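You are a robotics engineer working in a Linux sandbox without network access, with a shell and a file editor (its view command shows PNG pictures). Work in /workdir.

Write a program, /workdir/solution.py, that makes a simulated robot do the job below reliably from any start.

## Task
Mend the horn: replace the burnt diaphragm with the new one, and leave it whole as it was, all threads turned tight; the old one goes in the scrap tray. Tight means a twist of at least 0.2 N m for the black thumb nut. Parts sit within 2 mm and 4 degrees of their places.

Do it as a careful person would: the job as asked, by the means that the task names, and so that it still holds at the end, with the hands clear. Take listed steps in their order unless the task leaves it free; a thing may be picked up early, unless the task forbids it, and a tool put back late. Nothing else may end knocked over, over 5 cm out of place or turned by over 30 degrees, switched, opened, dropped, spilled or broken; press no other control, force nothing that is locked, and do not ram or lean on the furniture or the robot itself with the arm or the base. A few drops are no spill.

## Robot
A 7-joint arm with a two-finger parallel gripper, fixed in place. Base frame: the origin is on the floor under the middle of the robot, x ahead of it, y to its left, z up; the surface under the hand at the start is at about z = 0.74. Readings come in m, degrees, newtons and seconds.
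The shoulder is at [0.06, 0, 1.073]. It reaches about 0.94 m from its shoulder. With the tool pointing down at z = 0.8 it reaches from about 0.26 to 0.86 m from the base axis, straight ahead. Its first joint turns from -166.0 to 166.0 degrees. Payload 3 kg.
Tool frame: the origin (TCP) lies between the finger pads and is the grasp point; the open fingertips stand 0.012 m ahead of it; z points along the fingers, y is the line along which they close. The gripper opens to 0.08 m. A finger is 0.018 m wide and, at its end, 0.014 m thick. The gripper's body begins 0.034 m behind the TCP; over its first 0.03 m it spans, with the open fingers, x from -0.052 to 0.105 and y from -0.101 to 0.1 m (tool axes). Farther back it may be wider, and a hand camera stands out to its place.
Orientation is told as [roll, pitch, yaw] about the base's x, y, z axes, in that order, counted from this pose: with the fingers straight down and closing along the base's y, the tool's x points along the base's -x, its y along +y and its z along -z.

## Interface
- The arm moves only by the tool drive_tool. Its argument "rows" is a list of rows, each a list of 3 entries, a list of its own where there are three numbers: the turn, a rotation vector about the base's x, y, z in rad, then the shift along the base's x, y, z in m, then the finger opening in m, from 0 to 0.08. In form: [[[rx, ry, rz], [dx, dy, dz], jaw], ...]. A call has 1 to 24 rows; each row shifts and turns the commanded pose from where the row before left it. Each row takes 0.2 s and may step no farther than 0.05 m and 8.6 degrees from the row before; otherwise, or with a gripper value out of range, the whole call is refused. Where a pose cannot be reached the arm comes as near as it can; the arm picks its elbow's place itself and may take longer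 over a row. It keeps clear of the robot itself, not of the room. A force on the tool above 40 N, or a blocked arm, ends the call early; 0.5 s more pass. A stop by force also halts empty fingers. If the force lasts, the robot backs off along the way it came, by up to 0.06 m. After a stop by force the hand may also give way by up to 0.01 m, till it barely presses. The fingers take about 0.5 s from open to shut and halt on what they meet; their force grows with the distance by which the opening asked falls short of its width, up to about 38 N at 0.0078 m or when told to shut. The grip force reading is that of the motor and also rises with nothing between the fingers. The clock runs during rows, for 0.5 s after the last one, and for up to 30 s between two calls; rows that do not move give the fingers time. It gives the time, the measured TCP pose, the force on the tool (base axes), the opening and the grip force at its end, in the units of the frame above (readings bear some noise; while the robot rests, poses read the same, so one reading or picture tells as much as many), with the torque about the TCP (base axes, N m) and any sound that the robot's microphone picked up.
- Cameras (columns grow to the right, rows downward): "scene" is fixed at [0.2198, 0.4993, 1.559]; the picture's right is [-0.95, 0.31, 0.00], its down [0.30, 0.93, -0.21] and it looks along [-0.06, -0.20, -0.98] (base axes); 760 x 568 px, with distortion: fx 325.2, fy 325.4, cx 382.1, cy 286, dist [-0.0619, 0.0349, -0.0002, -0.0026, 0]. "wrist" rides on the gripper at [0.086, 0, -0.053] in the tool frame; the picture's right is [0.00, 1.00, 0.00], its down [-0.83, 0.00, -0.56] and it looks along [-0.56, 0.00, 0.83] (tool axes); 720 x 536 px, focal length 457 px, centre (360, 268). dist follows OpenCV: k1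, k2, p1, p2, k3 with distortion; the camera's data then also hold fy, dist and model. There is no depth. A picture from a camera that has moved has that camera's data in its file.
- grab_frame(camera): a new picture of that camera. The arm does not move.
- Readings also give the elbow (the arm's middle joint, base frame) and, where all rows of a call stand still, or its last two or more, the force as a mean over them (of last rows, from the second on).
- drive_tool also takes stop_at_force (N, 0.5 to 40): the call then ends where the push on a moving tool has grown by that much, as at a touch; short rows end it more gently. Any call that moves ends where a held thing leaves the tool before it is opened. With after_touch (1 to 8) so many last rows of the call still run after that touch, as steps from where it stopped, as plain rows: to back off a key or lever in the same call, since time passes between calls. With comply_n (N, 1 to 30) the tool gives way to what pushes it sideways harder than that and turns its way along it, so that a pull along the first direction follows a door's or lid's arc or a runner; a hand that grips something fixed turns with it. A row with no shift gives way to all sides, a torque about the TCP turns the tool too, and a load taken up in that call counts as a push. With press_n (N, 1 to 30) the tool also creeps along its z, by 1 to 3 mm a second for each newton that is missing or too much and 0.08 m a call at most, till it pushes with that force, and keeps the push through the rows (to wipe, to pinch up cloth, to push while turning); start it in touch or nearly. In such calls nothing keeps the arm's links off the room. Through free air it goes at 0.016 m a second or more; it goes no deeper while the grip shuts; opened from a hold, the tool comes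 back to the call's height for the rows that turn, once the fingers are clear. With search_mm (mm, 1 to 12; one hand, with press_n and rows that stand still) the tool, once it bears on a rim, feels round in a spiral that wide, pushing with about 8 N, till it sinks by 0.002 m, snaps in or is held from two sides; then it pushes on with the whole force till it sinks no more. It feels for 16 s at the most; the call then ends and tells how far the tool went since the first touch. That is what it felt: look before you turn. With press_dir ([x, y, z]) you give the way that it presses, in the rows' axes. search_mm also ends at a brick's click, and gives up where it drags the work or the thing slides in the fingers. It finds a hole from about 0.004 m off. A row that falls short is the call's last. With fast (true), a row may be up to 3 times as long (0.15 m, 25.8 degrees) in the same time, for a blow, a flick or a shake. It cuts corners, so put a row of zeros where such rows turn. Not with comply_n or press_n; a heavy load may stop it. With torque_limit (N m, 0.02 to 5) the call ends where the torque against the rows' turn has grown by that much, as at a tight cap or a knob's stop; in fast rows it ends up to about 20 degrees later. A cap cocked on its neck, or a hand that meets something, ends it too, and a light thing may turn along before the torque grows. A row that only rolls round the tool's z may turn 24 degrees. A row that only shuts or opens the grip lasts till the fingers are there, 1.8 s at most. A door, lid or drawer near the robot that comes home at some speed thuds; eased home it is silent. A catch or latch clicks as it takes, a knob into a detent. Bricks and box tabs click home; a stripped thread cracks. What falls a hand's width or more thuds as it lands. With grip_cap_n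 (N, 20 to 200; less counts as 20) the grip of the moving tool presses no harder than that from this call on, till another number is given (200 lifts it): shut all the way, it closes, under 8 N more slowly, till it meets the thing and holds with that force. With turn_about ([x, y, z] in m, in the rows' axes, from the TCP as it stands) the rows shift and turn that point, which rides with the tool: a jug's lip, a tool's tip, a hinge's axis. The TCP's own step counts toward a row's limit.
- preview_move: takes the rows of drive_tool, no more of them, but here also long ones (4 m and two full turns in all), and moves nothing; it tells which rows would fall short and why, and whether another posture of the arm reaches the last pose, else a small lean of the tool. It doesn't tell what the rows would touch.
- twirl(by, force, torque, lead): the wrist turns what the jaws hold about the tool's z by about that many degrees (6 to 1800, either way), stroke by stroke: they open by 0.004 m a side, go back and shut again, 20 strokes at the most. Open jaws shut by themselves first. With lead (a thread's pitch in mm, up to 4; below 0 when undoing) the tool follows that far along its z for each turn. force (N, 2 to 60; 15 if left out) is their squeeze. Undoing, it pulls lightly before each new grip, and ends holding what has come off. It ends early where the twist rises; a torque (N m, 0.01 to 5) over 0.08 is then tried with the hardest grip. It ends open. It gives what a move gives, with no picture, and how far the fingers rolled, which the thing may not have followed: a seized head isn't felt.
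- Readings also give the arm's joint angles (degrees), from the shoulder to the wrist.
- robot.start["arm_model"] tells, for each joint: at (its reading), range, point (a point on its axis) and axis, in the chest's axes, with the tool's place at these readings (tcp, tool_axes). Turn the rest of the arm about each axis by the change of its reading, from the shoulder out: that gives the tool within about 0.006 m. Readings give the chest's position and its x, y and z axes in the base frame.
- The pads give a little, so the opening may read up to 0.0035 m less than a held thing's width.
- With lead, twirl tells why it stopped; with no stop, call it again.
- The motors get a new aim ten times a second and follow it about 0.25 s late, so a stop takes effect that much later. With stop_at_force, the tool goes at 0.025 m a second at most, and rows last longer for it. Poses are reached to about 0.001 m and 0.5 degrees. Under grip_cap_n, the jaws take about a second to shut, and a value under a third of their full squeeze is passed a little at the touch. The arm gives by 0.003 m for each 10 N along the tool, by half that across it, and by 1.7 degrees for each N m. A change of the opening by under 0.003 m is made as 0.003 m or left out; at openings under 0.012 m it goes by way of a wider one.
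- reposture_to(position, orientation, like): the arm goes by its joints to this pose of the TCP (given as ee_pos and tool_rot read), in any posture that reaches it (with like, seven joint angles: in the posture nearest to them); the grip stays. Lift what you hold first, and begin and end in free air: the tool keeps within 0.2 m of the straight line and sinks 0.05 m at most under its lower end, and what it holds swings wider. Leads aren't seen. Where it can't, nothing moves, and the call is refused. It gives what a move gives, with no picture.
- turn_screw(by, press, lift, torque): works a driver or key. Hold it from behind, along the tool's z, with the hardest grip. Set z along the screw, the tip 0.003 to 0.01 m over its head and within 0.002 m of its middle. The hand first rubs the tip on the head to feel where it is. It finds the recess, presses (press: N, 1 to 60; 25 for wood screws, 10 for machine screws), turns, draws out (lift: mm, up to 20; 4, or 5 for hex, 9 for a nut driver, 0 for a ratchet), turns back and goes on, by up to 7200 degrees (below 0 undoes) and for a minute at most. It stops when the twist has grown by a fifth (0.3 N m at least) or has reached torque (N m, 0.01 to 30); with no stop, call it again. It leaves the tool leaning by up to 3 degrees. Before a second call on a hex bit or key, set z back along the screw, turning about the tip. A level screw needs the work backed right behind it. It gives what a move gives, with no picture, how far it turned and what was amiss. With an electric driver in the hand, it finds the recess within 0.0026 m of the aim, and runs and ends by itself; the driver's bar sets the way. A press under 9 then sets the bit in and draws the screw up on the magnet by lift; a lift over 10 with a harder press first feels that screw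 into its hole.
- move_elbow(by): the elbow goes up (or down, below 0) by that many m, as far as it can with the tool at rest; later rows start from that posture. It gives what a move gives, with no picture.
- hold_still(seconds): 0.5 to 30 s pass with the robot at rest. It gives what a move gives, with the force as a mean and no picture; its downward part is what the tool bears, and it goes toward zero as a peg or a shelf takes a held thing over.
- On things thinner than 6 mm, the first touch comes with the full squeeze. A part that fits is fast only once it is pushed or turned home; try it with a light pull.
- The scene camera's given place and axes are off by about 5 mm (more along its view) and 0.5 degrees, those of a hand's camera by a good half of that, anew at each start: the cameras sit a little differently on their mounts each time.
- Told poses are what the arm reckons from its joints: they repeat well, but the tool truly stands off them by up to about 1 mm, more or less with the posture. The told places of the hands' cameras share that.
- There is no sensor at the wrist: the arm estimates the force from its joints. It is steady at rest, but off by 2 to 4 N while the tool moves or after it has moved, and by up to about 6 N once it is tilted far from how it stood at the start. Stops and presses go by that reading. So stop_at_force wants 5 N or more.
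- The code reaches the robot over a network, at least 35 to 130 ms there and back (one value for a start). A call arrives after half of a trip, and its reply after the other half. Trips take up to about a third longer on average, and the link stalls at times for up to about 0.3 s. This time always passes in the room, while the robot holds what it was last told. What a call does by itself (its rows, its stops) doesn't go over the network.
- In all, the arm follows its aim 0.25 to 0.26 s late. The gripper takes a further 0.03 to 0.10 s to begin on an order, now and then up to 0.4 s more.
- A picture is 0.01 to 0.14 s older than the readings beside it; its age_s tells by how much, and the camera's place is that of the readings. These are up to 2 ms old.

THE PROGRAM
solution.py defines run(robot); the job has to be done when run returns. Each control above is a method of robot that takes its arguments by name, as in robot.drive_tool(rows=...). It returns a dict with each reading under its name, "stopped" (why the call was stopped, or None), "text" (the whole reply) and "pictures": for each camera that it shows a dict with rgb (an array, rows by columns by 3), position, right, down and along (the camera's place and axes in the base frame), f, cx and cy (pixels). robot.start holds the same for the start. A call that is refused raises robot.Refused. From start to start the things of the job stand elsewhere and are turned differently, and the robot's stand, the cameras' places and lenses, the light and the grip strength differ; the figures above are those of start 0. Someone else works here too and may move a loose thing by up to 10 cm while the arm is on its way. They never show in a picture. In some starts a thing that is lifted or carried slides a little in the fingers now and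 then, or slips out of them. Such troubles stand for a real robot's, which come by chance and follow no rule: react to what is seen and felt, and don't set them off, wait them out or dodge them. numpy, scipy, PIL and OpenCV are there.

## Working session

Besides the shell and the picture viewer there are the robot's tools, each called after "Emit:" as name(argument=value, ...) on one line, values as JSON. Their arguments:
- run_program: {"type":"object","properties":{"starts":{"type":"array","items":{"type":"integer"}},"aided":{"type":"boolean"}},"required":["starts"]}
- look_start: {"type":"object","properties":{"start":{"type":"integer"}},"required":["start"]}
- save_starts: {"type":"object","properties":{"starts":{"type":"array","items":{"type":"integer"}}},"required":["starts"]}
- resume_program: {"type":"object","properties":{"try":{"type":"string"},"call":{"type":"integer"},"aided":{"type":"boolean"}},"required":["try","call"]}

Start 0 reads:
time: 0.0
ee_pos: [0.0735, 0.4986, 1.1425]
tool_rot: [0.0, 0.0, 0.0]
contact_force: [-0.1, 0.1, 0.2]
ft_torque: [-0.01, -0.01, 0.01]
gripper_width: 0.0799
finger_force: 0.0
joint angles: [63.5, -11.9, 23.1, 120.2, 4.9, 70.8, 84.6]
elbow: [0.0352, 0.0222, 1.398]
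chest position: [0.0, -0.0002, 1.0731]
chest axes: [[1.0, -0.0004, 0.0], [0.0004, 1.0, 0.0], [0.0, 0.0, 1.0]]
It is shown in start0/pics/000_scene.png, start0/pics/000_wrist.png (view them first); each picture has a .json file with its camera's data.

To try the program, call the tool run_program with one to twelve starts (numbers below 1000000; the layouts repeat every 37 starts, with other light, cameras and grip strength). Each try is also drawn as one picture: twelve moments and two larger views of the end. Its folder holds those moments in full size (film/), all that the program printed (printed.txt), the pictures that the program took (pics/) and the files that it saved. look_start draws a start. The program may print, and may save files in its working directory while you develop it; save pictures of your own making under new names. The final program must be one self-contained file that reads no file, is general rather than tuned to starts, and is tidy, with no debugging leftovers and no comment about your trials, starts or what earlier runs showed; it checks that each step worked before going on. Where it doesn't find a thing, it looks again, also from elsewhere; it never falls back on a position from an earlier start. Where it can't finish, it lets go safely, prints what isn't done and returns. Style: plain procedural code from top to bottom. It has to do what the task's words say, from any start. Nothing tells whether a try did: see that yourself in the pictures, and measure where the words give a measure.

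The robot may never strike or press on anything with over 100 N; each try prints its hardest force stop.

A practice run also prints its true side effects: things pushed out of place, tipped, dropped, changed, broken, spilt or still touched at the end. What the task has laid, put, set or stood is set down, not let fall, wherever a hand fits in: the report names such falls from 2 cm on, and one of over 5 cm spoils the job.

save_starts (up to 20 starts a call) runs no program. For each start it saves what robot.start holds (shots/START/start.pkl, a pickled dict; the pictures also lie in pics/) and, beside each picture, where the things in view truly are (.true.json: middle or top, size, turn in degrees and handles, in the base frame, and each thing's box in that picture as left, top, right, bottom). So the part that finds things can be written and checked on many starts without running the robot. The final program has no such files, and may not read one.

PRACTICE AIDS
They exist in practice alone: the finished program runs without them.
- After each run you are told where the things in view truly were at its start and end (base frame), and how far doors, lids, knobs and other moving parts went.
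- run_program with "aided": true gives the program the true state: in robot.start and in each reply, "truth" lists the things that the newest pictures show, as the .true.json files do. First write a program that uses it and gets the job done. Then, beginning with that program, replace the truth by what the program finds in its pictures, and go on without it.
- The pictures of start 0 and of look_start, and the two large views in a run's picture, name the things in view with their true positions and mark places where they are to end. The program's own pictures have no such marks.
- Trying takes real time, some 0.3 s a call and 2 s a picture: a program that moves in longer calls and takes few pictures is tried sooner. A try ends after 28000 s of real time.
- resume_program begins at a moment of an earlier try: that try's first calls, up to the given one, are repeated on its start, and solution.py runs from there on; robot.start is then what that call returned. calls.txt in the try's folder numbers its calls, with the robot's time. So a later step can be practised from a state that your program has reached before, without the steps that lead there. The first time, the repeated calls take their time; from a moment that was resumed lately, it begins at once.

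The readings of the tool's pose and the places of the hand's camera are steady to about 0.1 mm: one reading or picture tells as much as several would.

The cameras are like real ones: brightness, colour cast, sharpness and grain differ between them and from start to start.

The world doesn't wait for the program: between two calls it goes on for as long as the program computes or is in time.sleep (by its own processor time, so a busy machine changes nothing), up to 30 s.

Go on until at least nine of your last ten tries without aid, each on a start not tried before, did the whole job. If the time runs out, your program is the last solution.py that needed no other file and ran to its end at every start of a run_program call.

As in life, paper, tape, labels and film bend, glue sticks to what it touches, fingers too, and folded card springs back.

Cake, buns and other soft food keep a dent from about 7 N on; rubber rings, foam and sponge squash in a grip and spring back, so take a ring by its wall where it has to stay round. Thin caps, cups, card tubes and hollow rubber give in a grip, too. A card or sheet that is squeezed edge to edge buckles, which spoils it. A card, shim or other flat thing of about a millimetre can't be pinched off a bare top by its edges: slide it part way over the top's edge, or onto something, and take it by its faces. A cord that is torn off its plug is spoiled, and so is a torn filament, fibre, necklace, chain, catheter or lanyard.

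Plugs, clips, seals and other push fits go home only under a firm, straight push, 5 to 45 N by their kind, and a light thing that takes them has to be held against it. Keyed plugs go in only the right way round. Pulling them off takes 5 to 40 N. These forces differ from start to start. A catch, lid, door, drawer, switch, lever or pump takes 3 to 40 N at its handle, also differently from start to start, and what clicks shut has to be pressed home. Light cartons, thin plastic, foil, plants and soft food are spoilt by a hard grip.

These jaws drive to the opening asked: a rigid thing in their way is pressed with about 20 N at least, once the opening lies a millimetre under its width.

```bash
cd /workdir; ls -laR . | head -50; cat start0/pics/*.json; nproc; python3 -c "import cv2, numpy, scipy; print(cv2.__version__, numpy.__version__, scipy.__version__)"
```

```text
.:
total 16
drwxr-xr-x  4 agent agent 4096 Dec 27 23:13 .
drwxr-xr-x 22 root  root  4096 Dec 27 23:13 ..
drwxr-xr-x  2 agent agent 4096 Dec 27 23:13 pics
drwxr-xr-x  3 agent agent 4096 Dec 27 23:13 start0

./pics:
total 8
drwxr-xr-x 2 agent agent 4096 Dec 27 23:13 .
drwxr-xr-x 4 agent agent 4096 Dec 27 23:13 ..

./start0:
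total 12
drwxr-xr-x 3 agent agent 4096 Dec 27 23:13 .
drwxr-xr-x 4 agent agent 4096 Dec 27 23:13 ..
drwxr-xr-x 2 agent agent 4096 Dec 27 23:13 pics

./start0/pics:
total 1240
drwxr-xr-x 2 agent agent   4096 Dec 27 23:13 .
drwxr-xr-x 3 agent agent   4096 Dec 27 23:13 ..
-rw-r--r-- 1 agent agent    275 Jan  1  1970 000_scene.json
-rw-r--r-- 1 agent agent 633134 Jan  1  1970 000_scene.png
-rw-r--r-- 1 agent agent    195 Jan  1  1970 000_wrist.json
-rw-r--r-- 1 agent agent 615394 Jan  1  1970 000_wrist.png
{"position": [0.2198, 0.4993, 1.559], "right": [-0.9514, 0.3081, 0.0], "down": [0.3012, 0.9301, -0.2101], "along": [-0.0647, -0.1998, -0.9777], "f": 325.2, "cx": 382.1, "cy": 286.0, "fy": 325.4, "dist": [-0.0619, 0.0349, -0.0002, -0.0026, 0], "model": "radial", "age_s": 0.1}{"position": [-0.0122, 0.4975, 1.1965], "right": [0.0004, 1.0, 0.0006], "down": [0.8263, -0.0007, 0.5633], "along": [0.5633, 0.0003, -0.8263], "f": 456.8, "cx": 360.0, "cy": 268.0, "age_s": 0.02}2
4.12.0 2.3.5 1.16.1
```

View /workdir/start0/pics/000_scene.png

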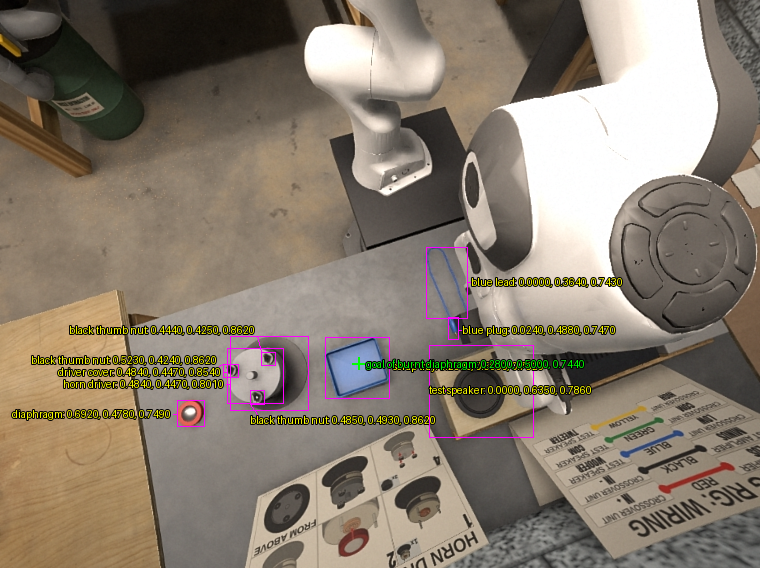

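View /workdir/start0/pics/000_wrist.png

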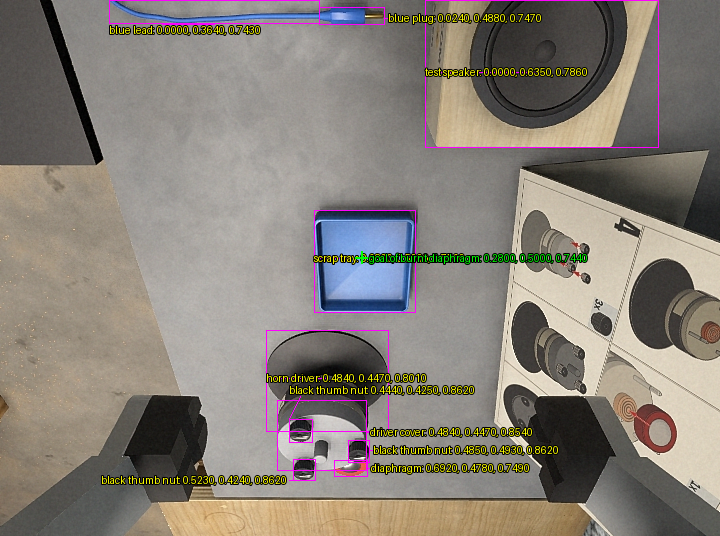

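Emit:
save_starts(starts=[0,1,2,3,4,5,6,7,8,9,10,11,12,13,14,15,16,17,18,19])

```text
shots/0: start.pkl, pics/000_scene.true.json, pics/000_wrist.true.json
shots/1: start.pkl, pics/000_scene.true.json, pics/000_wrist.true.json
shots/2: start.pkl, pics/000_scene.true.json, pics/000_wrist.true.json
shots/3: start.pkl, pics/000_scene.true.json, pics/000_wrist.true.json
shots/4: start.pkl, pics/000_scene.true.json, pics/000_wrist.true.json
shots/5: start.pkl, pics/000_scene.true.json, pics/000_wrist.true.json
shots/6: start.pkl, pics/000_scene.true.json, pics/000_wrist.true.json
shots/7: start.pkl, pics/000_scene.true.json, pics/000_wrist.true.json
shots/8: start.pkl, pics/000_scene.true.json, pics/000_wrist.true.json
shots/9: start.pkl, pics/000_scene.true.json, pics/000_wrist.true.json
shots/10: start.pkl, pics/000_scene.true.json, pics/000_wrist.true.json
shots/11: start.pkl, pics/000_scene.true.json, pics/000_wrist.true.json
shots/12: start.pkl, pics/000_scene.true.json, pics/000_wrist.true.json
shots/13: start.pkl, pics/000_scene.true.json, pics/000_wrist.true.json
shots/14: start.pkl, pics/000_scene.true.json, pics/000_wrist.true.json
shots/15: start.pkl, pics/000_scene.true.json, pics/000_wrist.true.json
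shots/16: start.pkl, pics/000_scene.true.json, pics/000_wrist.true.json
shots/17: start.pkl, pics/000_scene.true.json, pics/000_wrist.true.json
shots/18: start.pkl, pics/000_scene.true.json, pics/000_wrist.true.json
shots/19: start.pkl, pics/000_scene.true.json, pics/000_wrist.true.json
```

Emit:
look_start(start=1)

```text
time: 0.0
ee_pos: [0.3196, 0.2266, 1.1384]
tool_rot: [0.0, 0.2, 0.0]
contact_force: [0.0, 0.0, 0.0]
ft_torque: [0.0, 0.01, 0.0]
gripper_width: 0.0799
finger_force: 0.1
joint angles: [58.6, -40.4, -14.2, 144.6, -9.3, 75.3, 50.1]
elbow: [0.002, -0.1329, 1.3659]
chest position: [-0.0001, -0.0, 1.073]
chest axes: [[1.0, 0.0, 0.0], [0.0, 1.0, 0.0], [0.0, 0.0, 1.0]]
pictures: runs/002_start1/pics/000_scene.png, runs/002_start1/pics/000_wrist.png
```

```bash
cd /workdir; cat shots/0/pics/000_scene.true.json; echo; cat shots/0/pics/000_wrist.true.json; echo; python3 -c "
import pickle
d=pickle.load(open('shots/0/start.pkl','rb'))
for k,v in d.items():
    if k=='pictures':
        for c,p in v.items(): print(c,{a:(b if a!='rgb' else b.shape) for a,b in p.items()})
    else: print(k,v)
"
```

```text
{"time_s": 0.0, "things": [{"name": "horn driver", "centre": [0.484, 0.447, 0.801], "size": [0.176, 0.176, 0.123], "yaw": -1.0, "tilt": 0, "foot_top_z": [0.74, 0.863], "box": [230, 336, 308, 410]}, {"name": "diaphragm", "centre": [0.692, 0.478, 0.749], "size": [0.058, 0.058, 0.018], "yaw": -23.0, "tilt": 0, "foot_top_z": [0.74, 0.758], "box": [177, 400, 204, 426]}, {"name": "driver cover", "centre": [0.484, 0.447, 0.854], "size": [0.112, 0.112, 0.044], "yaw": -1.0, "tilt": 0, "foot_top_z": [0.832, 0.876], "box": [227, 348, 283, 403]}, {"name": "black thumb nut", "centre": [0.485, 0.493, 0.862], "size": [0.026, 0.026, 0.016], "yaw": -1.0, "tilt": 0, "foot_top_z":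 [0.854, 0.87], "box": [250, 390, 264, 404]}, {"name": "black thumb nut", "centre": [0.444, 0.425, 0.862], "size": [0.026, 0.026, 0.016], "yaw": -1.0, "tilt": 0, "foot_top_z": [0.854, 0.87], "box": [261, 352, 275, 365]}, {"name": "black thumb nut", "centre": [0.523, 0.424, 0.862], "size": [0.026, 0.026, 0.016], "yaw": -1.0, "tilt": 0, "foot_top_z": [0.854, 0.87], "box": [223, 364, 238, 377]}, {"name": "scrap tray", "top": [0.28, 0.5, 0.744], "size": [0.12, 0.1], "yaw": 0.0}, {"name": "test speaker", "centre": [0.0, 0.635, 0.786], "size": [0.23, 0.15, 0.093], "yaw": 0.0, "tilt": 0, "foot_top_z": [0.74, 0.833], "box": [429, 345, 533, 437]}, {"name": "blue plug", "centre": [0.024, 0.488, 0.747], "size": [0.014, 0.014, 0.057], "yaw": 0.0, "tilt": 90, "foot_top_z": [0.739, 0.754], "box": [448, 317, 458, 339]}, {"name": "blue lead", "centre": [0.0, 0.364, 0.743], "corners": [[-0.017, 0.281, 0.742], [0.012, 0.279, 0.742], [0.024, 0.462, 0.747], [-0.024, 0.462, 0.747]], "top_z": 0.747, "box": [426, 247, 467, 318]}, {"name": "scrap tray", "centre": [0.28, 0.5, 0.752], "size": [0.13, 0.11, 0.025], "yaw": 0.0, "tilt": 0, "foot_top_z": [0.74, 0.765], "box": [325, 337, 389, 398]}]}
{"time_s": 0.0, "things": [{"name": "horn driver", "centre": [0.484, 0.447, 0.801], "size": [0.176, 0.176, 0.123], "yaw": -1.0, "tilt": 0, "foot_top_z": [0.74, 0.863], "box": [266, 330, 388, 431]}, {"name": "diaphragm", "centre": [0.692, 0.478, 0.749], "size": [0.058, 0.058, 0.018], "yaw": -23.0, "tilt": 0, "foot_top_z": [0.74, 0.758], "box": [334, 460, 367, 476]}, {"name": "driver cover", "centre": [0.484, 0.447, 0.854], "size": [0.112, 0.112, 0.044], "yaw": -1.0, "tilt": 0, "foot_top_z": [0.832, 0.876], "box": [277, 400, 366, 470]}, {"name": "black thumb nut", "centre": [0.485, 0.493, 0.862], "size": [0.026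, 0.026, 0.016], "yaw": -1.0, "tilt": 0, "foot_top_z": [0.854, 0.87], "box": [348, 440, 369, 462]}, {"name": "black thumb nut", "centre": [0.444, 0.425, 0.862], "size": [0.026, 0.026, 0.016], "yaw": -1.0, "tilt": 0, "foot_top_z": [0.854, 0.87], "box": [289, 419, 312, 442]}, {"name": "black thumb nut", "centre": [0.523, 0.424, 0.862], "size": [0.026, 0.026, 0.016], "yaw": -1.0, "tilt": 0, "foot_top_z": [0.854, 0.87], "box": [293, 459, 315, 480]}, {"name": "scrap tray", "top": [0.28, 0.5, 0.744], "size": [0.12, 0.1], "yaw": 0.0}, {"name": "test speaker", "centre": [0.0, 0.635, 0.786], "size": [0.23, 0.15, 0.093], "yaw": 0.0, "tilt": 0, "foot_top_z": [0.74, 0.833], "box": [425, 0, 658, 147]}, {"name": "blue plug", "centre": [0.024, 0.488, 0.747], "size": [0.014, 0.014, 0.057], "yaw": 0.0, "tilt": 90, "foot_top_z": [0.739, 0.754], "box": [319, 7, 384, 24]}, {"name": "blue lead", "centre": [0.0, 0.364, 0.743], "corners": [[-0.017, 0.281, 0.742], [0.012, 0.279, 0.742], [0.024, 0.462, 0.747], [-0.024, 0.462, 0.747]], "top_z": 0.747, "box": [109, 0, 319, 23]}, {"name": "scrap tray", "centre": [0.28, 0.5, 0.752], "size": [0.13, 0.11, 0.025], "yaw": 0.0, "tilt": 0, "foot_top_z": [0.74, 0.765], "box": [314, 210, 415, 312]}]}
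stopped None
text time: 0.0
ee_pos: [0.0735, 0.4986, 1.1425]
tool_rot: [0.0, 0.0, 0.0]
contact_force: [-0.1, 0.1, 0.2]
ft_torque: [-0.01, -0.01, 0.01]
gripper_width: 0.0799
finger_force: 0.0
joint angles: [63.5, -11.9, 23.1, 120.2, 4.9, 70.8, 84.6]
elbow: [0.0352, 0.0222, 1.398]
chest position: [0.0, -0.0002, 1.0731]
chest axes: [[1.0, -0.0004, 0.0], [0.0004, 1.0, 0.0], [0.0, 0.0, 1.0]]
time 0.0
ee_pos [0.0735, 0.4986, 1.1425]
tool_rot [0.0, 0.0, 0.0]
contact_force [-0.1, 0.1, 0.2]
ft_torque [-0.01, -0.01, 0.01]
gripper_width 0.0799
finger_force 0.0
joint angles [63.5, -11.9, 23.1, 120.2, 4.9, 70.8, 84.6]
elbow [0.0352, 0.0222, 1.398]
chest position [0.0, -0.0002, 1.0731]
chest axes [[1.0, -0.0004, 0.0], [0.0004, 1.0, 0.0], [0.0, 0.0, 1.0]]
scene {'position': array([0.2198, 0.4993, 1.559 ]), 'right': array([-0.9514,  0.3081,  0.    ]), 'down': array([ 0.3012,  0.9301, -0.2101]), 'along': array([-0.0647, -0.1998, -0.9777]), 'f': 325.2, 'cx': 382.1, 'cy': 286.0, 'fy': 325.4, 'dist': array([-0.0619,  0.0349, -0.0002, -0.0026,  0.    ]), 'model': 'radial', 'age_s': 0.1, 'rgb': (568, 760, 3)}
wrist {'position': array([-0.0122,  0.4975,  1.1965]), 'right': array([4.e-04, 1.e+00, 6.e-04]), 'down': array([ 8.263e-01, -7.000e-04,  5.633e-01]), 'along': array([ 5.633e-01,  3.000e-04, -8.263e-01]), 'f': 456.8, 'cx': 360.0, 'cy': 268.0, 'age_s': 0.02, 'rgb': (536, 720, 3)}
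arm_model {'at': [63.5, -11.93, 23.13, 120.24, 4.91, 70.85, 84.55], 'range': [[-164.0, 164.0], [-99.0, 99.0], [-164.0, 164.0], [6.0, 174.0], [-164.0, 164.0], [-33.0, 179.0], [-209.0, 119.0]], 'point': [[0.06, 0.0, 0.0], [0.06, 0.0, 0.0], [0.0309, -0.0584, 0.3092], [0.035, 0.0225, 0.3249], [0.0649, 0.4111, 0.2763], [0.0649, 0.4111, 0.2763], [0.0732, 0.4986, 0.1693]], 'axis': [[0.0, 0.0, 1.0], [-0.8949, 0.4463, 0.0], [-0.0922, -0.1849, 0.9784], [-0.9945, 0.0664, -0.0812], [0.0896, 0.9402, -0.3285], [-0.9955, 0.0947, -0.0003], [0.0003, -0.0005, -1.0]], 'slides': [False, False, False, False, False, False, False], 'tcp': [0.0733, 0.4986, 0.0693], 'tool_axes': [[-1.0, -0.0002, -0.0003], [-0.0002, 1.0, -0.0005], [0.0003, -0.0005, -1.0]]}
```

View /workdir/runs/002_start1/pics/000_scene.png

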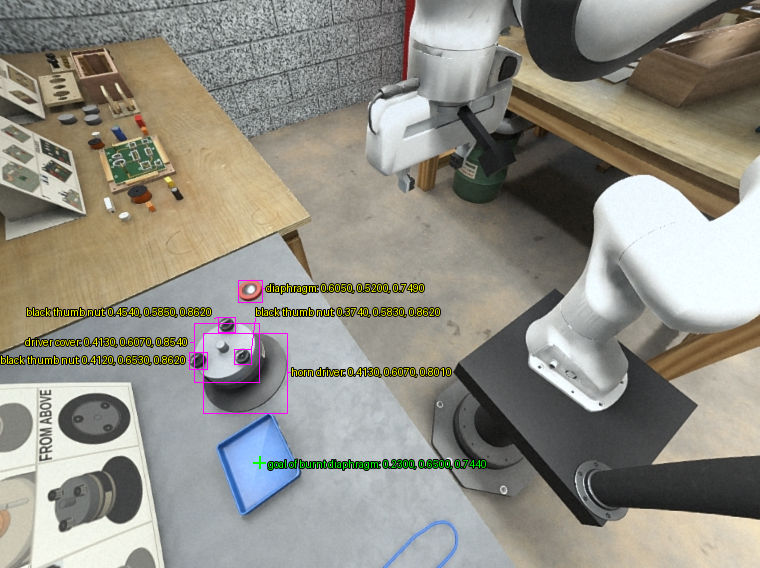

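View /workdir/runs/002_start1/pics/000_wrist.png

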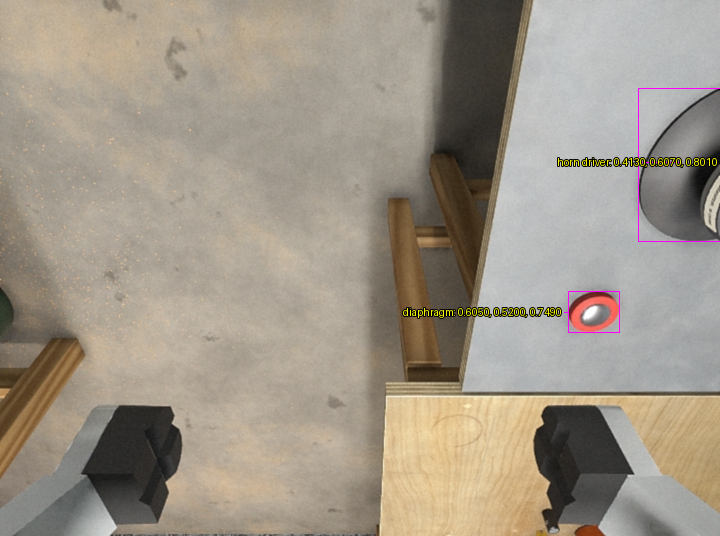

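Emit:
save_starts(starts=[20,21,22,23,24,25,26,27,28,29,30,31,32,33,34,35,36])

```text
shots/20: start.pkl, pics/000_scene.true.json, pics/000_wrist.true.json
shots/21: start.pkl, pics/000_scene.true.json, pics/000_wrist.true.json
shots/22: start.pkl, pics/000_scene.true.json, pics/000_wrist.true.json
shots/23: start.pkl, pics/000_scene.true.json, pics/000_wrist.true.json
shots/24: start.pkl, pics/000_scene.true.json, pics/000_wrist.true.json
shots/25: start.pkl, pics/000_scene.true.json, pics/000_wrist.true.json
shots/26: start.pkl, pics/000_scene.true.json, pics/000_wrist.true.json
shots/27: start.pkl, pics/000_scene.true.json, pics/000_wrist.true.json
shots/28: start.pkl, pics/000_scene.true.json, pics/000_wrist.true.json
shots/29: start.pkl, pics/000_scene.true.json, pics/000_wrist.true.json
shots/30: start.pkl, pics/000_scene.true.json, pics/000_wrist.true.json
shots/31: start.pkl, pics/000_scene.true.json, pics/000_wrist.true.json
shots/32: start.pkl, pics/000_scene.true.json, pics/000_wrist.true.json
shots/33: start.pkl, pics/000_scene.true.json, pics/000_wrist.true.json
shots/34: start.pkl, pics/000_scene.true.json, pics/000_wrist.true.json
shots/35: start.pkl, pics/000_scene.true.json, pics/000_wrist.true.json
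shots/36: start.pkl, pics/000_scene.true.json, pics/000_wrist.true.json
```

```bash
cd /workdir; cat > tab.py <<'E'
import json,pickle,numpy as np
for s in range(37):
    d=pickle.load(open(f'shots/{s}/start.pkl','rb'))
    T={}
    for c in ('scene','wrist'):
        for t in json.load(open(f'shots/{s}/pics/000_{c}.true.json'))['things']:
            if 'centre' in t:
                T.setdefault(t['name'],{})[tuple(t['centre'])]=(t.get('yaw'),t.get('size'),c)
    print(s,'ee',d['ee_pos'],d['tool_rot'],'cam',d['pictures']['scene']['position'],d['pictures']['scene']['f'],d['pictures']['wrist']['f'], d['pictures']['wrist'].get('dist'))
    for k,v in T.items():
        print('    ',k,[(list(c),y[0],y[2][0]) for c,y in v.items()], list(v.values())[0][1])
E
python3 tab.py > tab.txt; head -150 tab.txt
```

```text
0 ee [0.0735, 0.4986, 1.1425] [0.0, 0.0, 0.0] cam [0.2198 0.4993 1.559 ] 325.2 456.8 None
     horn driver [([0.484, 0.447, 0.801], -1.0, 'w')] [0.176, 0.176, 0.123]
     diaphragm [([0.692, 0.478, 0.749], -23.0, 'w')] [0.058, 0.058, 0.018]
     driver cover [([0.484, 0.447, 0.854], -1.0, 'w')] [0.112, 0.112, 0.044]
     black thumb nut [([0.485, 0.493, 0.862], -1.0, 'w'), ([0.444, 0.425, 0.862], -1.0, 'w'), ([0.523, 0.424, 0.862], -1.0, 'w')] [0.026, 0.026, 0.016]
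     test speaker [([0.0, 0.635, 0.786], 0.0, 'w')] [0.23, 0.15, 0.093]
     blue plug [([0.024, 0.488, 0.747], 0.0, 'w')] [0.014, 0.014, 0.057]
     blue lead [([0.0, 0.364, 0.743], None, 'w')] None
     scrap tray [([0.28, 0.5, 0.752], 0.0, 'w')] [0.13, 0.11, 0.025]
1 ee [0.3196, 0.2266, 1.1384] [0.0, 0.2, 0.0] cam [0.0517 0.4988 1.3995] 313.3 456.8 None
     horn driver [([0.413, 0.607, 0.801], 1.0, 'w')] [0.176, 0.176, 0.123]
     diaphragm [([0.605, 0.52, 0.749], -151.0, 'w')] [0.058, 0.058, 0.018]
     driver cover [([0.413, 0.607, 0.854], 1.0, 'w')] [0.112, 0.112, 0.044]
     black thumb nut [([0.412, 0.653, 0.862], 1.0, 'w'), ([0.374, 0.583, 0.862], 1.0, 'w'), ([0.454, 0.585, 0.862], 1.0, 'w')] [0.026, 0.026, 0.016]
2 ee [0.4562, 0.2997, 1.1548] [0.0, 0.0, 0.1] cam [0.0518 0.6497 1.5595] 358.4 456.8 None
     horn driver [([0.445, 0.652, 0.801], 5.0, 'w')] [0.176, 0.176, 0.123]
     diaphragm [([0.371, 0.478, 0.749], -16.0, 'w')] [0.058, 0.058, 0.018]
     driver cover [([0.445, 0.652, 0.854], 5.0, 'w')] [0.112, 0.112, 0.044]
     black thumb nut [([0.441, 0.698, 0.862], 5.0, 'w'), ([0.407, 0.625, 0.862], 5.0, 'w'), ([0.487, 0.632, 0.862], 5.0, 'w')] [0.026, 0.026, 0.016]
3 ee [0.3925, 0.1208, 1.0756] [0.0, 0.0, 0.0] cam [0.0519 0.6484 1.3999] 403.1 456.8 None
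     horn driver [([0.537, 0.536, 0.801], 1.0, 'w')] [0.176, 0.176, 0.123]
     diaphragm [([0.518, 0.374, 0.749], -162.0, 'w')] [0.058, 0.058, 0.018]
     driver cover [([0.537, 0.536, 0.854], 1.0, 'w')] [0.112, 0.112, 0.044]
     black thumb nut [([0.536, 0.582, 0.862], 1.0, 'w'), ([0.498, 0.512, 0.862], 1.0, 'w'), ([0.577, 0.513, 0.862], 1.0, 'w')] [0.026, 0.026, 0.016]
4 ee [0.4378, 0.0667, 1.0869] [0.1, 0.0, 0.0] cam [0.2214 0.4988 1.3995] 312.8 456.8 None
     horn driver [([0.46, 0.395, 0.801], 0.0, 'w')] [0.176, 0.176, 0.123]
     diaphragm [([0.6, 0.472, 0.749], 27.0, 'w')] [0.058, 0.058, 0.018]
     driver cover [([0.46, 0.394, 0.854], 0.0, 'w')] [0.112, 0.112, 0.044]
     black thumb nut [([0.46, 0.441, 0.862], 0.0, 'w'), ([0.42, 0.371, 0.862], 0.0, 'w'), ([0.5, 0.372, 0.862], 0.0, 'w')] [0.026, 0.026, 0.016]
5 ee [0.4754, 0.0736, 1.1103] [0.0, 0.0, -0.2] cam [0.2216 0.6484 1.3998] 329.9 456.8 None
     horn driver [([0.536, 0.451, 0.801], 51.0, 'w')] [0.176, 0.176, 0.123]
     diaphragm [([0.754, 0.504, 0.749], 65.0, 'w')] [0.058, 0.058, 0.018]
     driver cover [([0.536, 0.451, 0.854], 51.0, 'w')] [0.112, 0.112, 0.044]
     black thumb nut [([0.5, 0.479, 0.862], 51.0, 'w'), ([0.529, 0.405, 0.862], 51.0, 'w'), ([0.578, 0.468, 0.862], 51.0, 'w')] [0.026, 0.026, 0.016]
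6 ee [0.3824, 0.2991, 1.1005] [0.0, 0.0, 0.0] cam [0.0522 0.501  1.4   ] 319.2 456.8 None
     horn driver [([0.539, 0.516, 0.801], -11.0, 'w')] [0.176, 0.176, 0.123]
     diaphragm [([0.732, 0.423, 0.749], -162.0, 'w')] [0.058, 0.058, 0.018]
     driver cover [([0.539, 0.516, 0.854], -11.0, 'w')] [0.112, 0.112, 0.044]
     black thumb nut [([0.548, 0.561, 0.862], -11.0, 'w'), ([0.496, 0.501, 0.862], -11.0, 'w'), ([0.574, 0.486, 0.862], -11.0, 'w')] [0.026, 0.026, 0.016]
     scrap tray [([0.28, 0.55, 0.752], 0.0, 'w')] [0.13, 0.11, 0.025]
7 ee [0.2787, 0.4857, 1.1559] [0.0, 0.0, 0.0] cam [ 0.2216 -0.4978  1.5601] 406.8 456.8 None
     horn driver [([0.443, 0.535, 0.801], 12.0, 'w')] [0.176, 0.176, 0.123]
     diaphragm [([0.663, 0.444, 0.749], -4.0, 'w')] [0.058, 0.058, 0.018]
     driver cover [([0.443, 0.535, 0.854], 12.0, 'w')] [0.112, 0.112, 0.044]
     black thumb nut [([0.434, 0.58, 0.862], 12.0, 'w'), ([0.409, 0.504, 0.862], 12.0, 'w'), ([0.487, 0.521, 0.862], 12.0, 'w')] [0.026, 0.026, 0.016]
     scrap tray [([0.23, 0.6, 0.752], 0.0, 'w')] [0.13, 0.11, 0.025]
8 ee [0.46, 0.1902, 1.1428] [0.1, 0.1, 0.0] cam [0.0525 0.4996 1.4   ] 370.7 456.8 None
     horn driver [([0.563, 0.575, 0.801], 19.0, 'w')] [0.176, 0.176, 0.123]
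     diaphragm [([0.734, 0.481, 0.749], -79.0, 'w')] [0.058, 0.058, 0.018]
     driver cover [([0.563, 0.575, 0.854], 19.0, 'w')] [0.112, 0.112, 0.044]
     black thumb nut [([0.547, 0.618, 0.862], 19.0, 'w'), ([0.533, 0.54, 0.862], 19.0, 'w'), ([0.608, 0.566, 0.862], 19.0, 'w')] [0.026, 0.026, 0.016]
9 ee [0.1429, 0.4279, 1.1045] [0.0, 0.0, 0.0] cam [0.3993 0.6484 1.3994] 340.0 456.8 None
     horn driver [([0.464, 0.593, 0.801], -1.0, 'w')] [0.176, 0.176, 0.123]
     diaphragm [([0.686, 0.566, 0.749], -78.0, 'w')] [0.058, 0.058, 0.018]
     driver cover [([0.464, 0.593, 0.854], -1.0, 'w')] [0.112, 0.112, 0.044]
     black thumb nut [([0.465, 0.639, 0.862], -1.0, 'w'), ([0.423, 0.571, 0.862], -1.0, 'w'), ([0.503, 0.57, 0.862], -1.0, 'w')] [0.026, 0.026, 0.016]
     blue lead [([-0.05, 0.564, 0.743], None, 'w')] None
10 ee [0.5282, 0.0656, 1.1062] [-0.1, 0.1, 0.1] cam [0.2206 0.6477 1.3998] 306.8 456.8 None
     horn driver [([0.564, 0.466, 0.801], 29.0, 'w')] [0.176, 0.176, 0.123]
     diaphragm [([0.793, 0.395, 0.749], -126.0, 'w')] [0.058, 0.058, 0.018]
     driver cover [([0.564, 0.466, 0.854], 29.0, 'w')] [0.112, 0.112, 0.044]
     black thumb nut [([0.542, 0.506, 0.862], 29.0, 'w'), ([0.541, 0.427, 0.862], 29.0, 'w'), ([0.61, 0.465, 0.862], 29.0, 'w')] [0.026, 0.026, 0.016]
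11 ee [0.3574, 0.3914, 1.105] [-0.1, 0.1, -0.1] cam [0.222  0.6495 1.3997] 291.9 456.8 None
     horn driver [([0.417, 0.475, 0.801], 1.0, 'w')] [0.176, 0.176, 0.123]
     diaphragm [([0.564, 0.577, 0.749], -95.0, 'w')] [0.058, 0.058, 0.018]
     driver cover [([0.417, 0.475, 0.854], 1.0, 'w')] [0.112, 0.112, 0.044]
     black thumb nut [([0.416, 0.521, 0.862], 1.0, 'w'), ([0.378, 0.452, 0.862], 1.0, 'w'), ([0.457, 0.453, 0.862], 1.0, 'w')] [0.026, 0.026, 0.016]
     scrap tray [([0.23, 0.5, 0.752], 0.0, 'w')] [0.13, 0.11, 0.025]
     horn driver leaflet [([0.306, 0.736, 0.873], 4.0, 'w')] [0.42, 0.193, 0.265]
12 ee [0.0746, 0.5178, 1.0916] [0.0, 0.0, -0.1] cam [ 0.3978 -0.4974  1.5616] 321.7 456.8 None
     horn driver [([0.378, 0.63, 0.801], -25.0, 'w')] [0.176, 0.176, 0.123]
     diaphragm [([0.625, 0.564, 0.749], 77.0, 'w')] [0.058, 0.058, 0.018]
     driver cover [([0.378, 0.629, 0.854], -25.0, 'w')] [0.112, 0.112, 0.044]
     black thumb nut [([0.398, 0.671, 0.862], -25.0, 'w'), ([0.333, 0.625, 0.862], -25.0, 'w'), ([0.405, 0.592, 0.862], -25.0, 'w')] [0.026, 0.026, 0.016]
     blue lead [([-0.1, 0.564, 0.743], None, 'w')] None
     scrap tray [([0.18, 0.7, 0.752], 0.0, 'w')] [0.13, 0.11, 0.025]
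     blue plug [([-0.076, 0.689, 0.747], 0.0, 'w'), ([-0.124, 0.689, 0.747], 0.0, 'w')] [0.014, 0.014, 0.057]
13 ee [0.3991, 0.1129, 1.0762] [0.0, 0.0, 0.0] cam [0.222  0.6492 1.3997] 280.9 456.8 None
     horn driver [([0.486, 0.496, 0.801], 31.0, 'w')] [0.176, 0.176, 0.123]
     diaphragm [([0.695, 0.527, 0.749], 41.0, 'w')] [0.058, 0.058, 0.018]
     driver cover [([0.486, 0.496, 0.854], 31.0, 'w')] [0.112, 0.112, 0.044]
     black thumb nut [([0.462, 0.535, 0.862], 31.0, 'w'), ([0.463, 0.456, 0.862], 31.0, 'w'), ([0.532, 0.497, 0.862], 31.0, 'w')] [0.026, 0.026, 0.016]
14 ee [-0.012, 0.5116, 1.1151] [0.0, 0.0, 0.0] cam [0.2204 0.5012 1.5592] 336.5 456.8 None
     horn driver [([0.482, 0.513, 0.801], -16.0, 'w')] [0.176, 0.176, 0.123]
     diaphragm [([0.425, 0.715, 0.749], -161.0, 'w')] [0.058, 0.058, 0.018]
     driver cover [([0.482, 0.513, 0.854], -16.0, 'w')] [0.112, 0.112, 0.044]
     black thumb nut [([0.495, 0.557, 0.862], -16.0, 'w'), ([0.437, 0.502, 0.862], -16.0, 'w'), ([0.514, 0.48, 0.862], -16.0, 'w')] [0.026, 0.026, 0.016]
     blue lead [([0.0, 0.514, 0.743], None, 'w')] None
     blue plug [([-0.024, 0.639, 0.747], 0.0, 'w'), ([0.024, 0.638, 0.747], 0.0, 'w')] [0.014, 0.014, 0.057]
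     yellow plug [([-0.106, 0.639, 0.747], 0.0, 'w')] [0.014, 0.014, 0.057]
     test speaker [([0.0, 0.785, 0.786], 0.0, 'w')] [0.23, 0.15, 0.093]
15 ee [0.0704, 0.5162, 1.1185] [0.0, 0.1, -0.1] cam [ 0.3992 -0.4976  1.56  ] 380.8 456.8 None
     horn driver [([0.59, 0.536, 0.801], -1.0, 'w')] [0.176, 0.176, 0.123]
     diaphragm [([0.753, 0.473, 0.749], 18.0, 'w')] [0.058, 0.058, 0.018]
     driver cover [([0.59, 0.536, 0.854], -1.0, 'w')] [0.112, 0.112, 0.044]
     black thumb nut [([0.591, 0.582, 0.862], -1.0, 'w'), ([0.55, 0.514, 0.862], -1.0, 'w'), ([0.629, 0.512, 0.862], -1.0, 'w')] [0.026, 0.026, 0.016]
     blue plug [([0.076, 0.538, 0.747], 0.0, 'w'), ([0.124, 0.538, 0.747], 0.0, 'w')] [0.014, 0.014, 0.057]
     test speaker [([0.1, 0.685, 0.786], 0.0, 'w')] [0.23, 0.15, 0.093]
     yellow plug [([-0.006, 0.539, 0.747], 0.0, 'w')] [0.014, 0.014, 0.057]
     blue lead [([0.1, 0.414, 0.743], None, 'w')] None
     crossover unit [([-0.165, 0.685, 0.777], 0.0, 'w')] [0.26, 0.15, 0.075]
16 ee [0.4012, 0.0889, 1.1374] [0.0, 0.0, 0.0] cam [0.3993 0.6484 1.5593] 364.3 456.8 None
     horn driver [([0.469, 0.507, 0.801], 6.0, 'w')] [0.176, 0.176, 0.123]
     diaphragm [([0.314, 0.323, 0.749], -169.0, 'w')] [0.058, 0.058, 0.018]
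     driver cover [([0.469, 0.507, 0.854], 6.0, 'w')] [0.112, 0.112, 0.044]
     black thumb nut [([0.464, 0.553, 0.862], 6.0, 'w'), ([0.432, 0.48, 0.862], 6.0, 'w'), ([0.511, 0.488, 0.862], 6.0, 'w')] [0.026, 0.026, 0.016]
17 ee [-0.0158, 0.4372, 1.0924] [0.0, 0.0, 0.0] cam [0.3989 0.6484 1.3995] 287.3 456.8 None
     horn driver [([0.499, 0.477, 0.801], -10.0, 'w')] [0.176, 0.176, 0.123]
     diaphragm [([0.483, 0.299, 0.749], -37.0, 'w')] [0.058, 0.058, 0.018]
     driver cover [([0.499, 0.477, 0.854], -10.0, 'w')] [0.112, 0.112, 0.044]
     black thumb nut [([0.507, 0.523, 0.862], -10.0, 'w'), ([0.456, 0.462, 0.862], -10.0, 'w'), ([0.535, 0.448, 0.862], -10.0, 'w')] [0.026, 0.026, 0.016]
     blue plug [([-0.026, 0.488, 0.747], 0.0, 'w'), ([-0.074, 0.488, 0.747], 0.0, 'w')] [0.014, 0.014, 0.057]
     blue lead [([-0.05, 0.364, 0.743], None, 'w')] None
     test speaker [([-0.05, 0.635, 0.786], 0.0, 'w')] [0.23, 0.15, 0.093]
     yellow plug [([-0.157, 0.488, 0.747], 0.0, 'w')] [0.014, 0.014, 0.057]
     scrap tray [([0.23, 0.5, 0.752], 0.0, 'w')] [0.13, 0.11, 0.025]
18 ee [0.5159, 0.0307, 1.1531] [0.0, 0.0, 0.0] cam [0.2215 0.6482 1.3998] 273.8 456.8 None
     horn driver [([0.486, 0.398, 0.801], 16.0, 'w')] [0.176, 0.176, 0.123]
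     diaphragm [([0.678, 0.347, 0.749], 49.0, 'w')] [0.058, 0.058, 0.018]
     driver cover [([0.486, 0.398, 0.854], 16.0, 'w')] [0.112, 0.112, 0.044]
     black thumb nut [([0.474, 0.442, 0.862], 16.0, 'w'), ([0.455, 0.365, 0.862], 16.0, 'w'), ([0.531, 0.387, 0.862], 16.0, 'w')] [0.026, 0.026, 0.016]
19 ee [0.3976, 0.3148, 1.1008] [0.0, 0.0, 0.0] cam [0.221  0.4992 1.3992] 326.7 456.8 None
     horn driver [([0.402, 0.59, 0.801], -16.0, 'w')] [0.176, 0.176, 0.123]
     diaphragm [([0.493, 0.4, 0.749], -112.0, 'w')] [0.058, 0.058, 0.018]
     driver cover [([0.402, 0.59, 0.854], -16.0, 'w')] [0.112, 0.112, 0.044]
     black thumb nut [([0.415, 0.634, 0.862], -16.0, 'w'), ([0.357, 0.579, 0.862], -16.0, 'w'), ([0.433, 0.557, 0.862], -16.0, 'w')] [0.026, 0.026, 0.016]
20 ee [0.0309, 0.3802, 1.067] [0.0, 0.1, -0.1] cam [0.2194 0.6486 1.5592] 317.4 456.8 None
     horn driver [([0.557, 0.575, 0.801], 22.0, 'w')] [0.176, 0.176, 0.123]
     diaphragm [([0.556, 0.396, 0.749], 42.0, 'w')] [0.058, 0.058, 0.018]
     driver cover [([0.557, 0.575, 0.854], 22.0, 'w')] [0.112, 0.112, 0.044]
     black thumb nut [([0.54, 0.617, 0.862], 22.0, 'w'), ([0.529, 0.538, 0.862], 22.0, 'w'), ([0.603, 0.568, 0.862], 22.0, 'w')] [0.026, 0.026, 0.016]
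     blue lead [([0.05, 0.464, 0.743], None, 'w')] None
     blue plug [([0.026, 0.588, 0.747], 0.0, 'w'), ([0.074, 0.588, 0.747], 0.0, 'w')] [0.014, 0.014, 0.057]
     yellow plug [([-0.056, 0.589, 0.747], 0.0, 'w')] [0.014, 0.014, 0.057]
21 ee [0.3892, 0.1304, 1.1116] [0.0, 0.0, 0.0] cam [0.2211 0.4986 1.3995] 307.8 456.8 None
     horn driver [([0.436, 0.336, 0.801], 4.0, 'w')] [0.176, 0.176, 0.123]
     diaphragm [([0.537, 0.494, 0.749], 136.0, 'w')] [0.058, 0.058, 0.018]
     driver cover [([0.436, 0.336, 0.854], 4.0, 'w')] [0.112, 0.112, 0.044]
     black thumb nut [([0.433, 0.382, 0.862], 4.0, 'w'), ([0.398, 0.311, 0.862], 4.0, 'w'), ([0.477, 0.316, 0.862], 4.0, 'w')] [0.026, 0.026, 0.016]
22 ee [0.3731, 0.3101, 1.0899] [-0.1, -0.1, 0.1] cam [ 0.4006 -0.6465  1.4023] 408.9 456.8 None
     horn driver [([0.545, 0.592, 0.801], -21.0, 'w')] [0.176, 0.176, 0.123]
     diaphragm [([0.737, 0.517, 0.749], -8.0, 'w')] [0.058, 0.058, 0.018]
     driver cover [([0.545, 0.592, 0.854], -21.0, 'w')] [0.112, 0.112, 0.044]
     black thumb nut [([0.562, 0.635, 0.862], -21.0, 'w'), ([0.5, 0.584, 0.862], -21.0, 'w'), ([0.574, 0.556, 0.862], -21.0, 'w')] [0.026, 0.026, 0.016]
23 ee [0.0109, 0.4256, 1.0968] [0.1, 0.0, -0.1] cam [0.3988 0.6496 1.5592] 323.1 456.8 None
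     horn driver [([0.496, 0.588, 0.801], -34.0, 'w')] [0.176, 0.176, 0.123]
     diaphragm [([0.72, 0.503, 0.749], 0.0, 'w')] [0.058, 0.058, 0.018]
     driver cover [([0.496, 0.588, 0.854], -34.0, 'w')] [0.112, 0.112, 0.044]
     black thumb nut [([0.521, 0.627, 0.862], -34.0, 'w'), ([0.45, 0.591, 0.862], -34.0, 'w'), ([0.516, 0.547, 0.862], -34.0, 'w')] [0.026, 0.026, 0.016]
     blue lead [([0.0, 0.514, 0.743], None, 'w')] None
```

```bash
cd /workdir; mkdir -p view; python3 -c "
import pickle,numpy as np,cv2
for b in range(0,37,9):
    ims=[]
    for s in range(b,b+9):
        if s<37:
            d=pickle.load(open(f'shots/{s}/start.pkl','rb'))
            im=cv2.resize(d['pictures']['scene']['rgb'][:,:,::-1],(640,478),interpolation=cv2.INTER_AREA)
            cv2.putText(im,str(s),(10,30),0,1,(0,255,255),2)
        else: im=np.zeros((478,640,3),np.uint8)
        ims.append(im)
    cv2.imwrite(f'view/sc{b}.png',np.vstack([np.hstack(ims[i:i+3]) for i in (0,3,6)]))
"
```

```text
(no output)
```

```bash
cd /workdir; sed -n 151,300p tab.txt | grep -E "^[0-9]|horn driver \[|diaphragm|tray|leaflet"; ls shots/0/pics
```

```text
24 ee [0.2325, 0.4586, 1.1361] [0.0, 0.0, -0.1] cam [ 0.2192 -0.6468  1.5614] 348.4 456.8 None
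     horn driver [([0.441, 0.627, 0.801], 40.0, 'w')] [0.176, 0.176, 0.123]
     diaphragm [([0.679, 0.505, 0.749], 46.0, 'w')] [0.058, 0.058, 0.018]
     scrap tray [([0.23, 0.65, 0.752], 0.0, 'w')] [0.13, 0.11, 0.025]
25 ee [0.3445, 0.3413, 1.1015] [0.0, 0.0, 0.0] cam [0.0505 0.4995 1.559 ] 317.7 456.8 None
     horn driver [([0.397, 0.62, 0.801], 21.0, 'w')] [0.176, 0.176, 0.123]
     diaphragm [([0.611, 0.582, 0.749], 111.0, 'w')] [0.058, 0.058, 0.018]
26 ee [0.3741, 0.1786, 1.1475] [0.0, 0.1, -0.1] cam [0.0517 0.6486 1.5597] 378.3 456.8 None
     horn driver [([0.487, 0.498, 0.801], -20.0, 'w')] [0.176, 0.176, 0.123]
     diaphragm [([0.678, 0.351, 0.749], -73.0, 'w')] [0.058, 0.058, 0.018]
27 ee [0.1571, 0.4219, 1.1363] [0.1, 0.0, -0.1] cam [0.2203 0.6481 1.3994] 330.6 456.8 None
     horn driver [([0.493, 0.515, 0.801], -20.0, 'w')] [0.176, 0.176, 0.123]
     diaphragm [([0.509, 0.344, 0.749], 101.0, 'w')] [0.058, 0.058, 0.018]
     scrap tray [([0.18, 0.55, 0.752], 0.0, 'w')] [0.13, 0.11, 0.025]
28 ee [0.4296, 0.1461, 1.1505] [0.0, 0.0, 0.0] cam [0.0518 0.649  1.5596] 404.4 456.8 None
     horn driver [([0.557, 0.574, 0.801], -1.0, 'w')] [0.176, 0.176, 0.123]
     diaphragm [([0.799, 0.455, 0.749], 36.0, 'w')] [0.058, 0.058, 0.018]
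29 ee [0.3804, 0.1604, 1.0581] [0.0, 0.0, 0.0] cam [0.0516 0.4997 1.5593] 383.7 456.8 None
     horn driver [([0.542, 0.562, 0.801], -32.0, 'w')] [0.176, 0.176, 0.123]
     diaphragm [([0.724, 0.517, 0.749], 66.0, 'w')] [0.058, 0.058, 0.018]
30 ee [0.2076, 0.4203, 1.08] [0.0, 0.0, 0.0] cam [0.0521 0.6497 1.3996] 401.0 456.8 None
     horn driver [([0.507, 0.569, 0.801], -2.0, 'w')] [0.176, 0.176, 0.123]
     diaphragm [([0.415, 0.39, 0.749], -33.0, 'w')] [0.058, 0.058, 0.018]
     scrap tray [([0.23, 0.6, 0.752], 0.0, 'w')] [0.13, 0.11, 0.025]
31 ee [0.5095, 0.1478, 1.1383] [0.0, 0.0, 0.0] cam [0.0517 0.4997 1.5594] 373.2 456.8 None
     horn driver [([0.438, 0.646, 0.801], 18.0, 'w')] [0.176, 0.176, 0.123]
     diaphragm [([0.63, 0.62, 0.749], -179.0, 'w')] [0.058, 0.058, 0.018]
32 ee [0.3426, -0.2075, 1.0872] [-0.2, 0.0, 0.1] cam [0.0524 0.499  1.4001] 318.2 456.8 None
     horn driver [([0.666, 0.044, 0.801], -26.0, 'w')] [0.176, 0.176, 0.123]
     diaphragm [([0.748, -0.151, 0.749], -36.0, 'w')] [0.058, 0.058, 0.018]
33 ee [0.3477, 0.3246, 1.0779] [0.0, 0.0, 0.0] cam [0.2226 0.6439 1.3928] 390.0 456.8 None
     horn driver [([0.43, 0.374, 0.801], 18.0, 'w')] [0.176, 0.176, 0.123]
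     diaphragm [([0.525, 0.529, 0.749], 90.0, 'w')] [0.058, 0.058, 0.018]
     scrap tray [([0.23, 0.5, 0.752], 0.0, 'w')] [0.13, 0.11, 0.025]
34 ee [0.3877, 0.1356, 1.061] [0.0, 0.0, -0.1] cam [0.2211 0.499  1.3992] 322.3 456.8 None
     horn driver [([0.463, 0.553, 0.801], -29.0, 'w')] [0.176, 0.176, 0.123]
     diaphragm [([0.644, 0.383, 0.749], 31.0, 'w')] [0.058, 0.058, 0.018]
35 ee [0.3425, 0.2127, 1.1537] [0.0, 0.0, 0.0] cam [0.0518 0.4994 1.5595] 400.2 456.8 None
     horn driver [([0.342, 0.481, 0.801], 9.0, 'w')] [0.176, 0.176, 0.123]
     diaphragm [([0.616, 0.545, 0.749], -8.0, 'w')] [0.058, 0.058, 0.018]
36 ee [-0.0294, 0.4296, 1.1574] [0.0, 0.0, 0.0] cam [0.2195 0.6489 1.5592] 346.0 456.8 None
     horn driver [([0.385, 0.518, 0.801], -55.0, 'w')] [0.176, 0.176, 0.123]
     diaphragm [([0.566, 0.503, 0.749], 170.0, 'w')] [0.058, 0.058, 0.018]
000_scene.json
000_scene.png
000_scene.true.json
000_wrist.json
000_wrist.png
000_wrist.true.json
```

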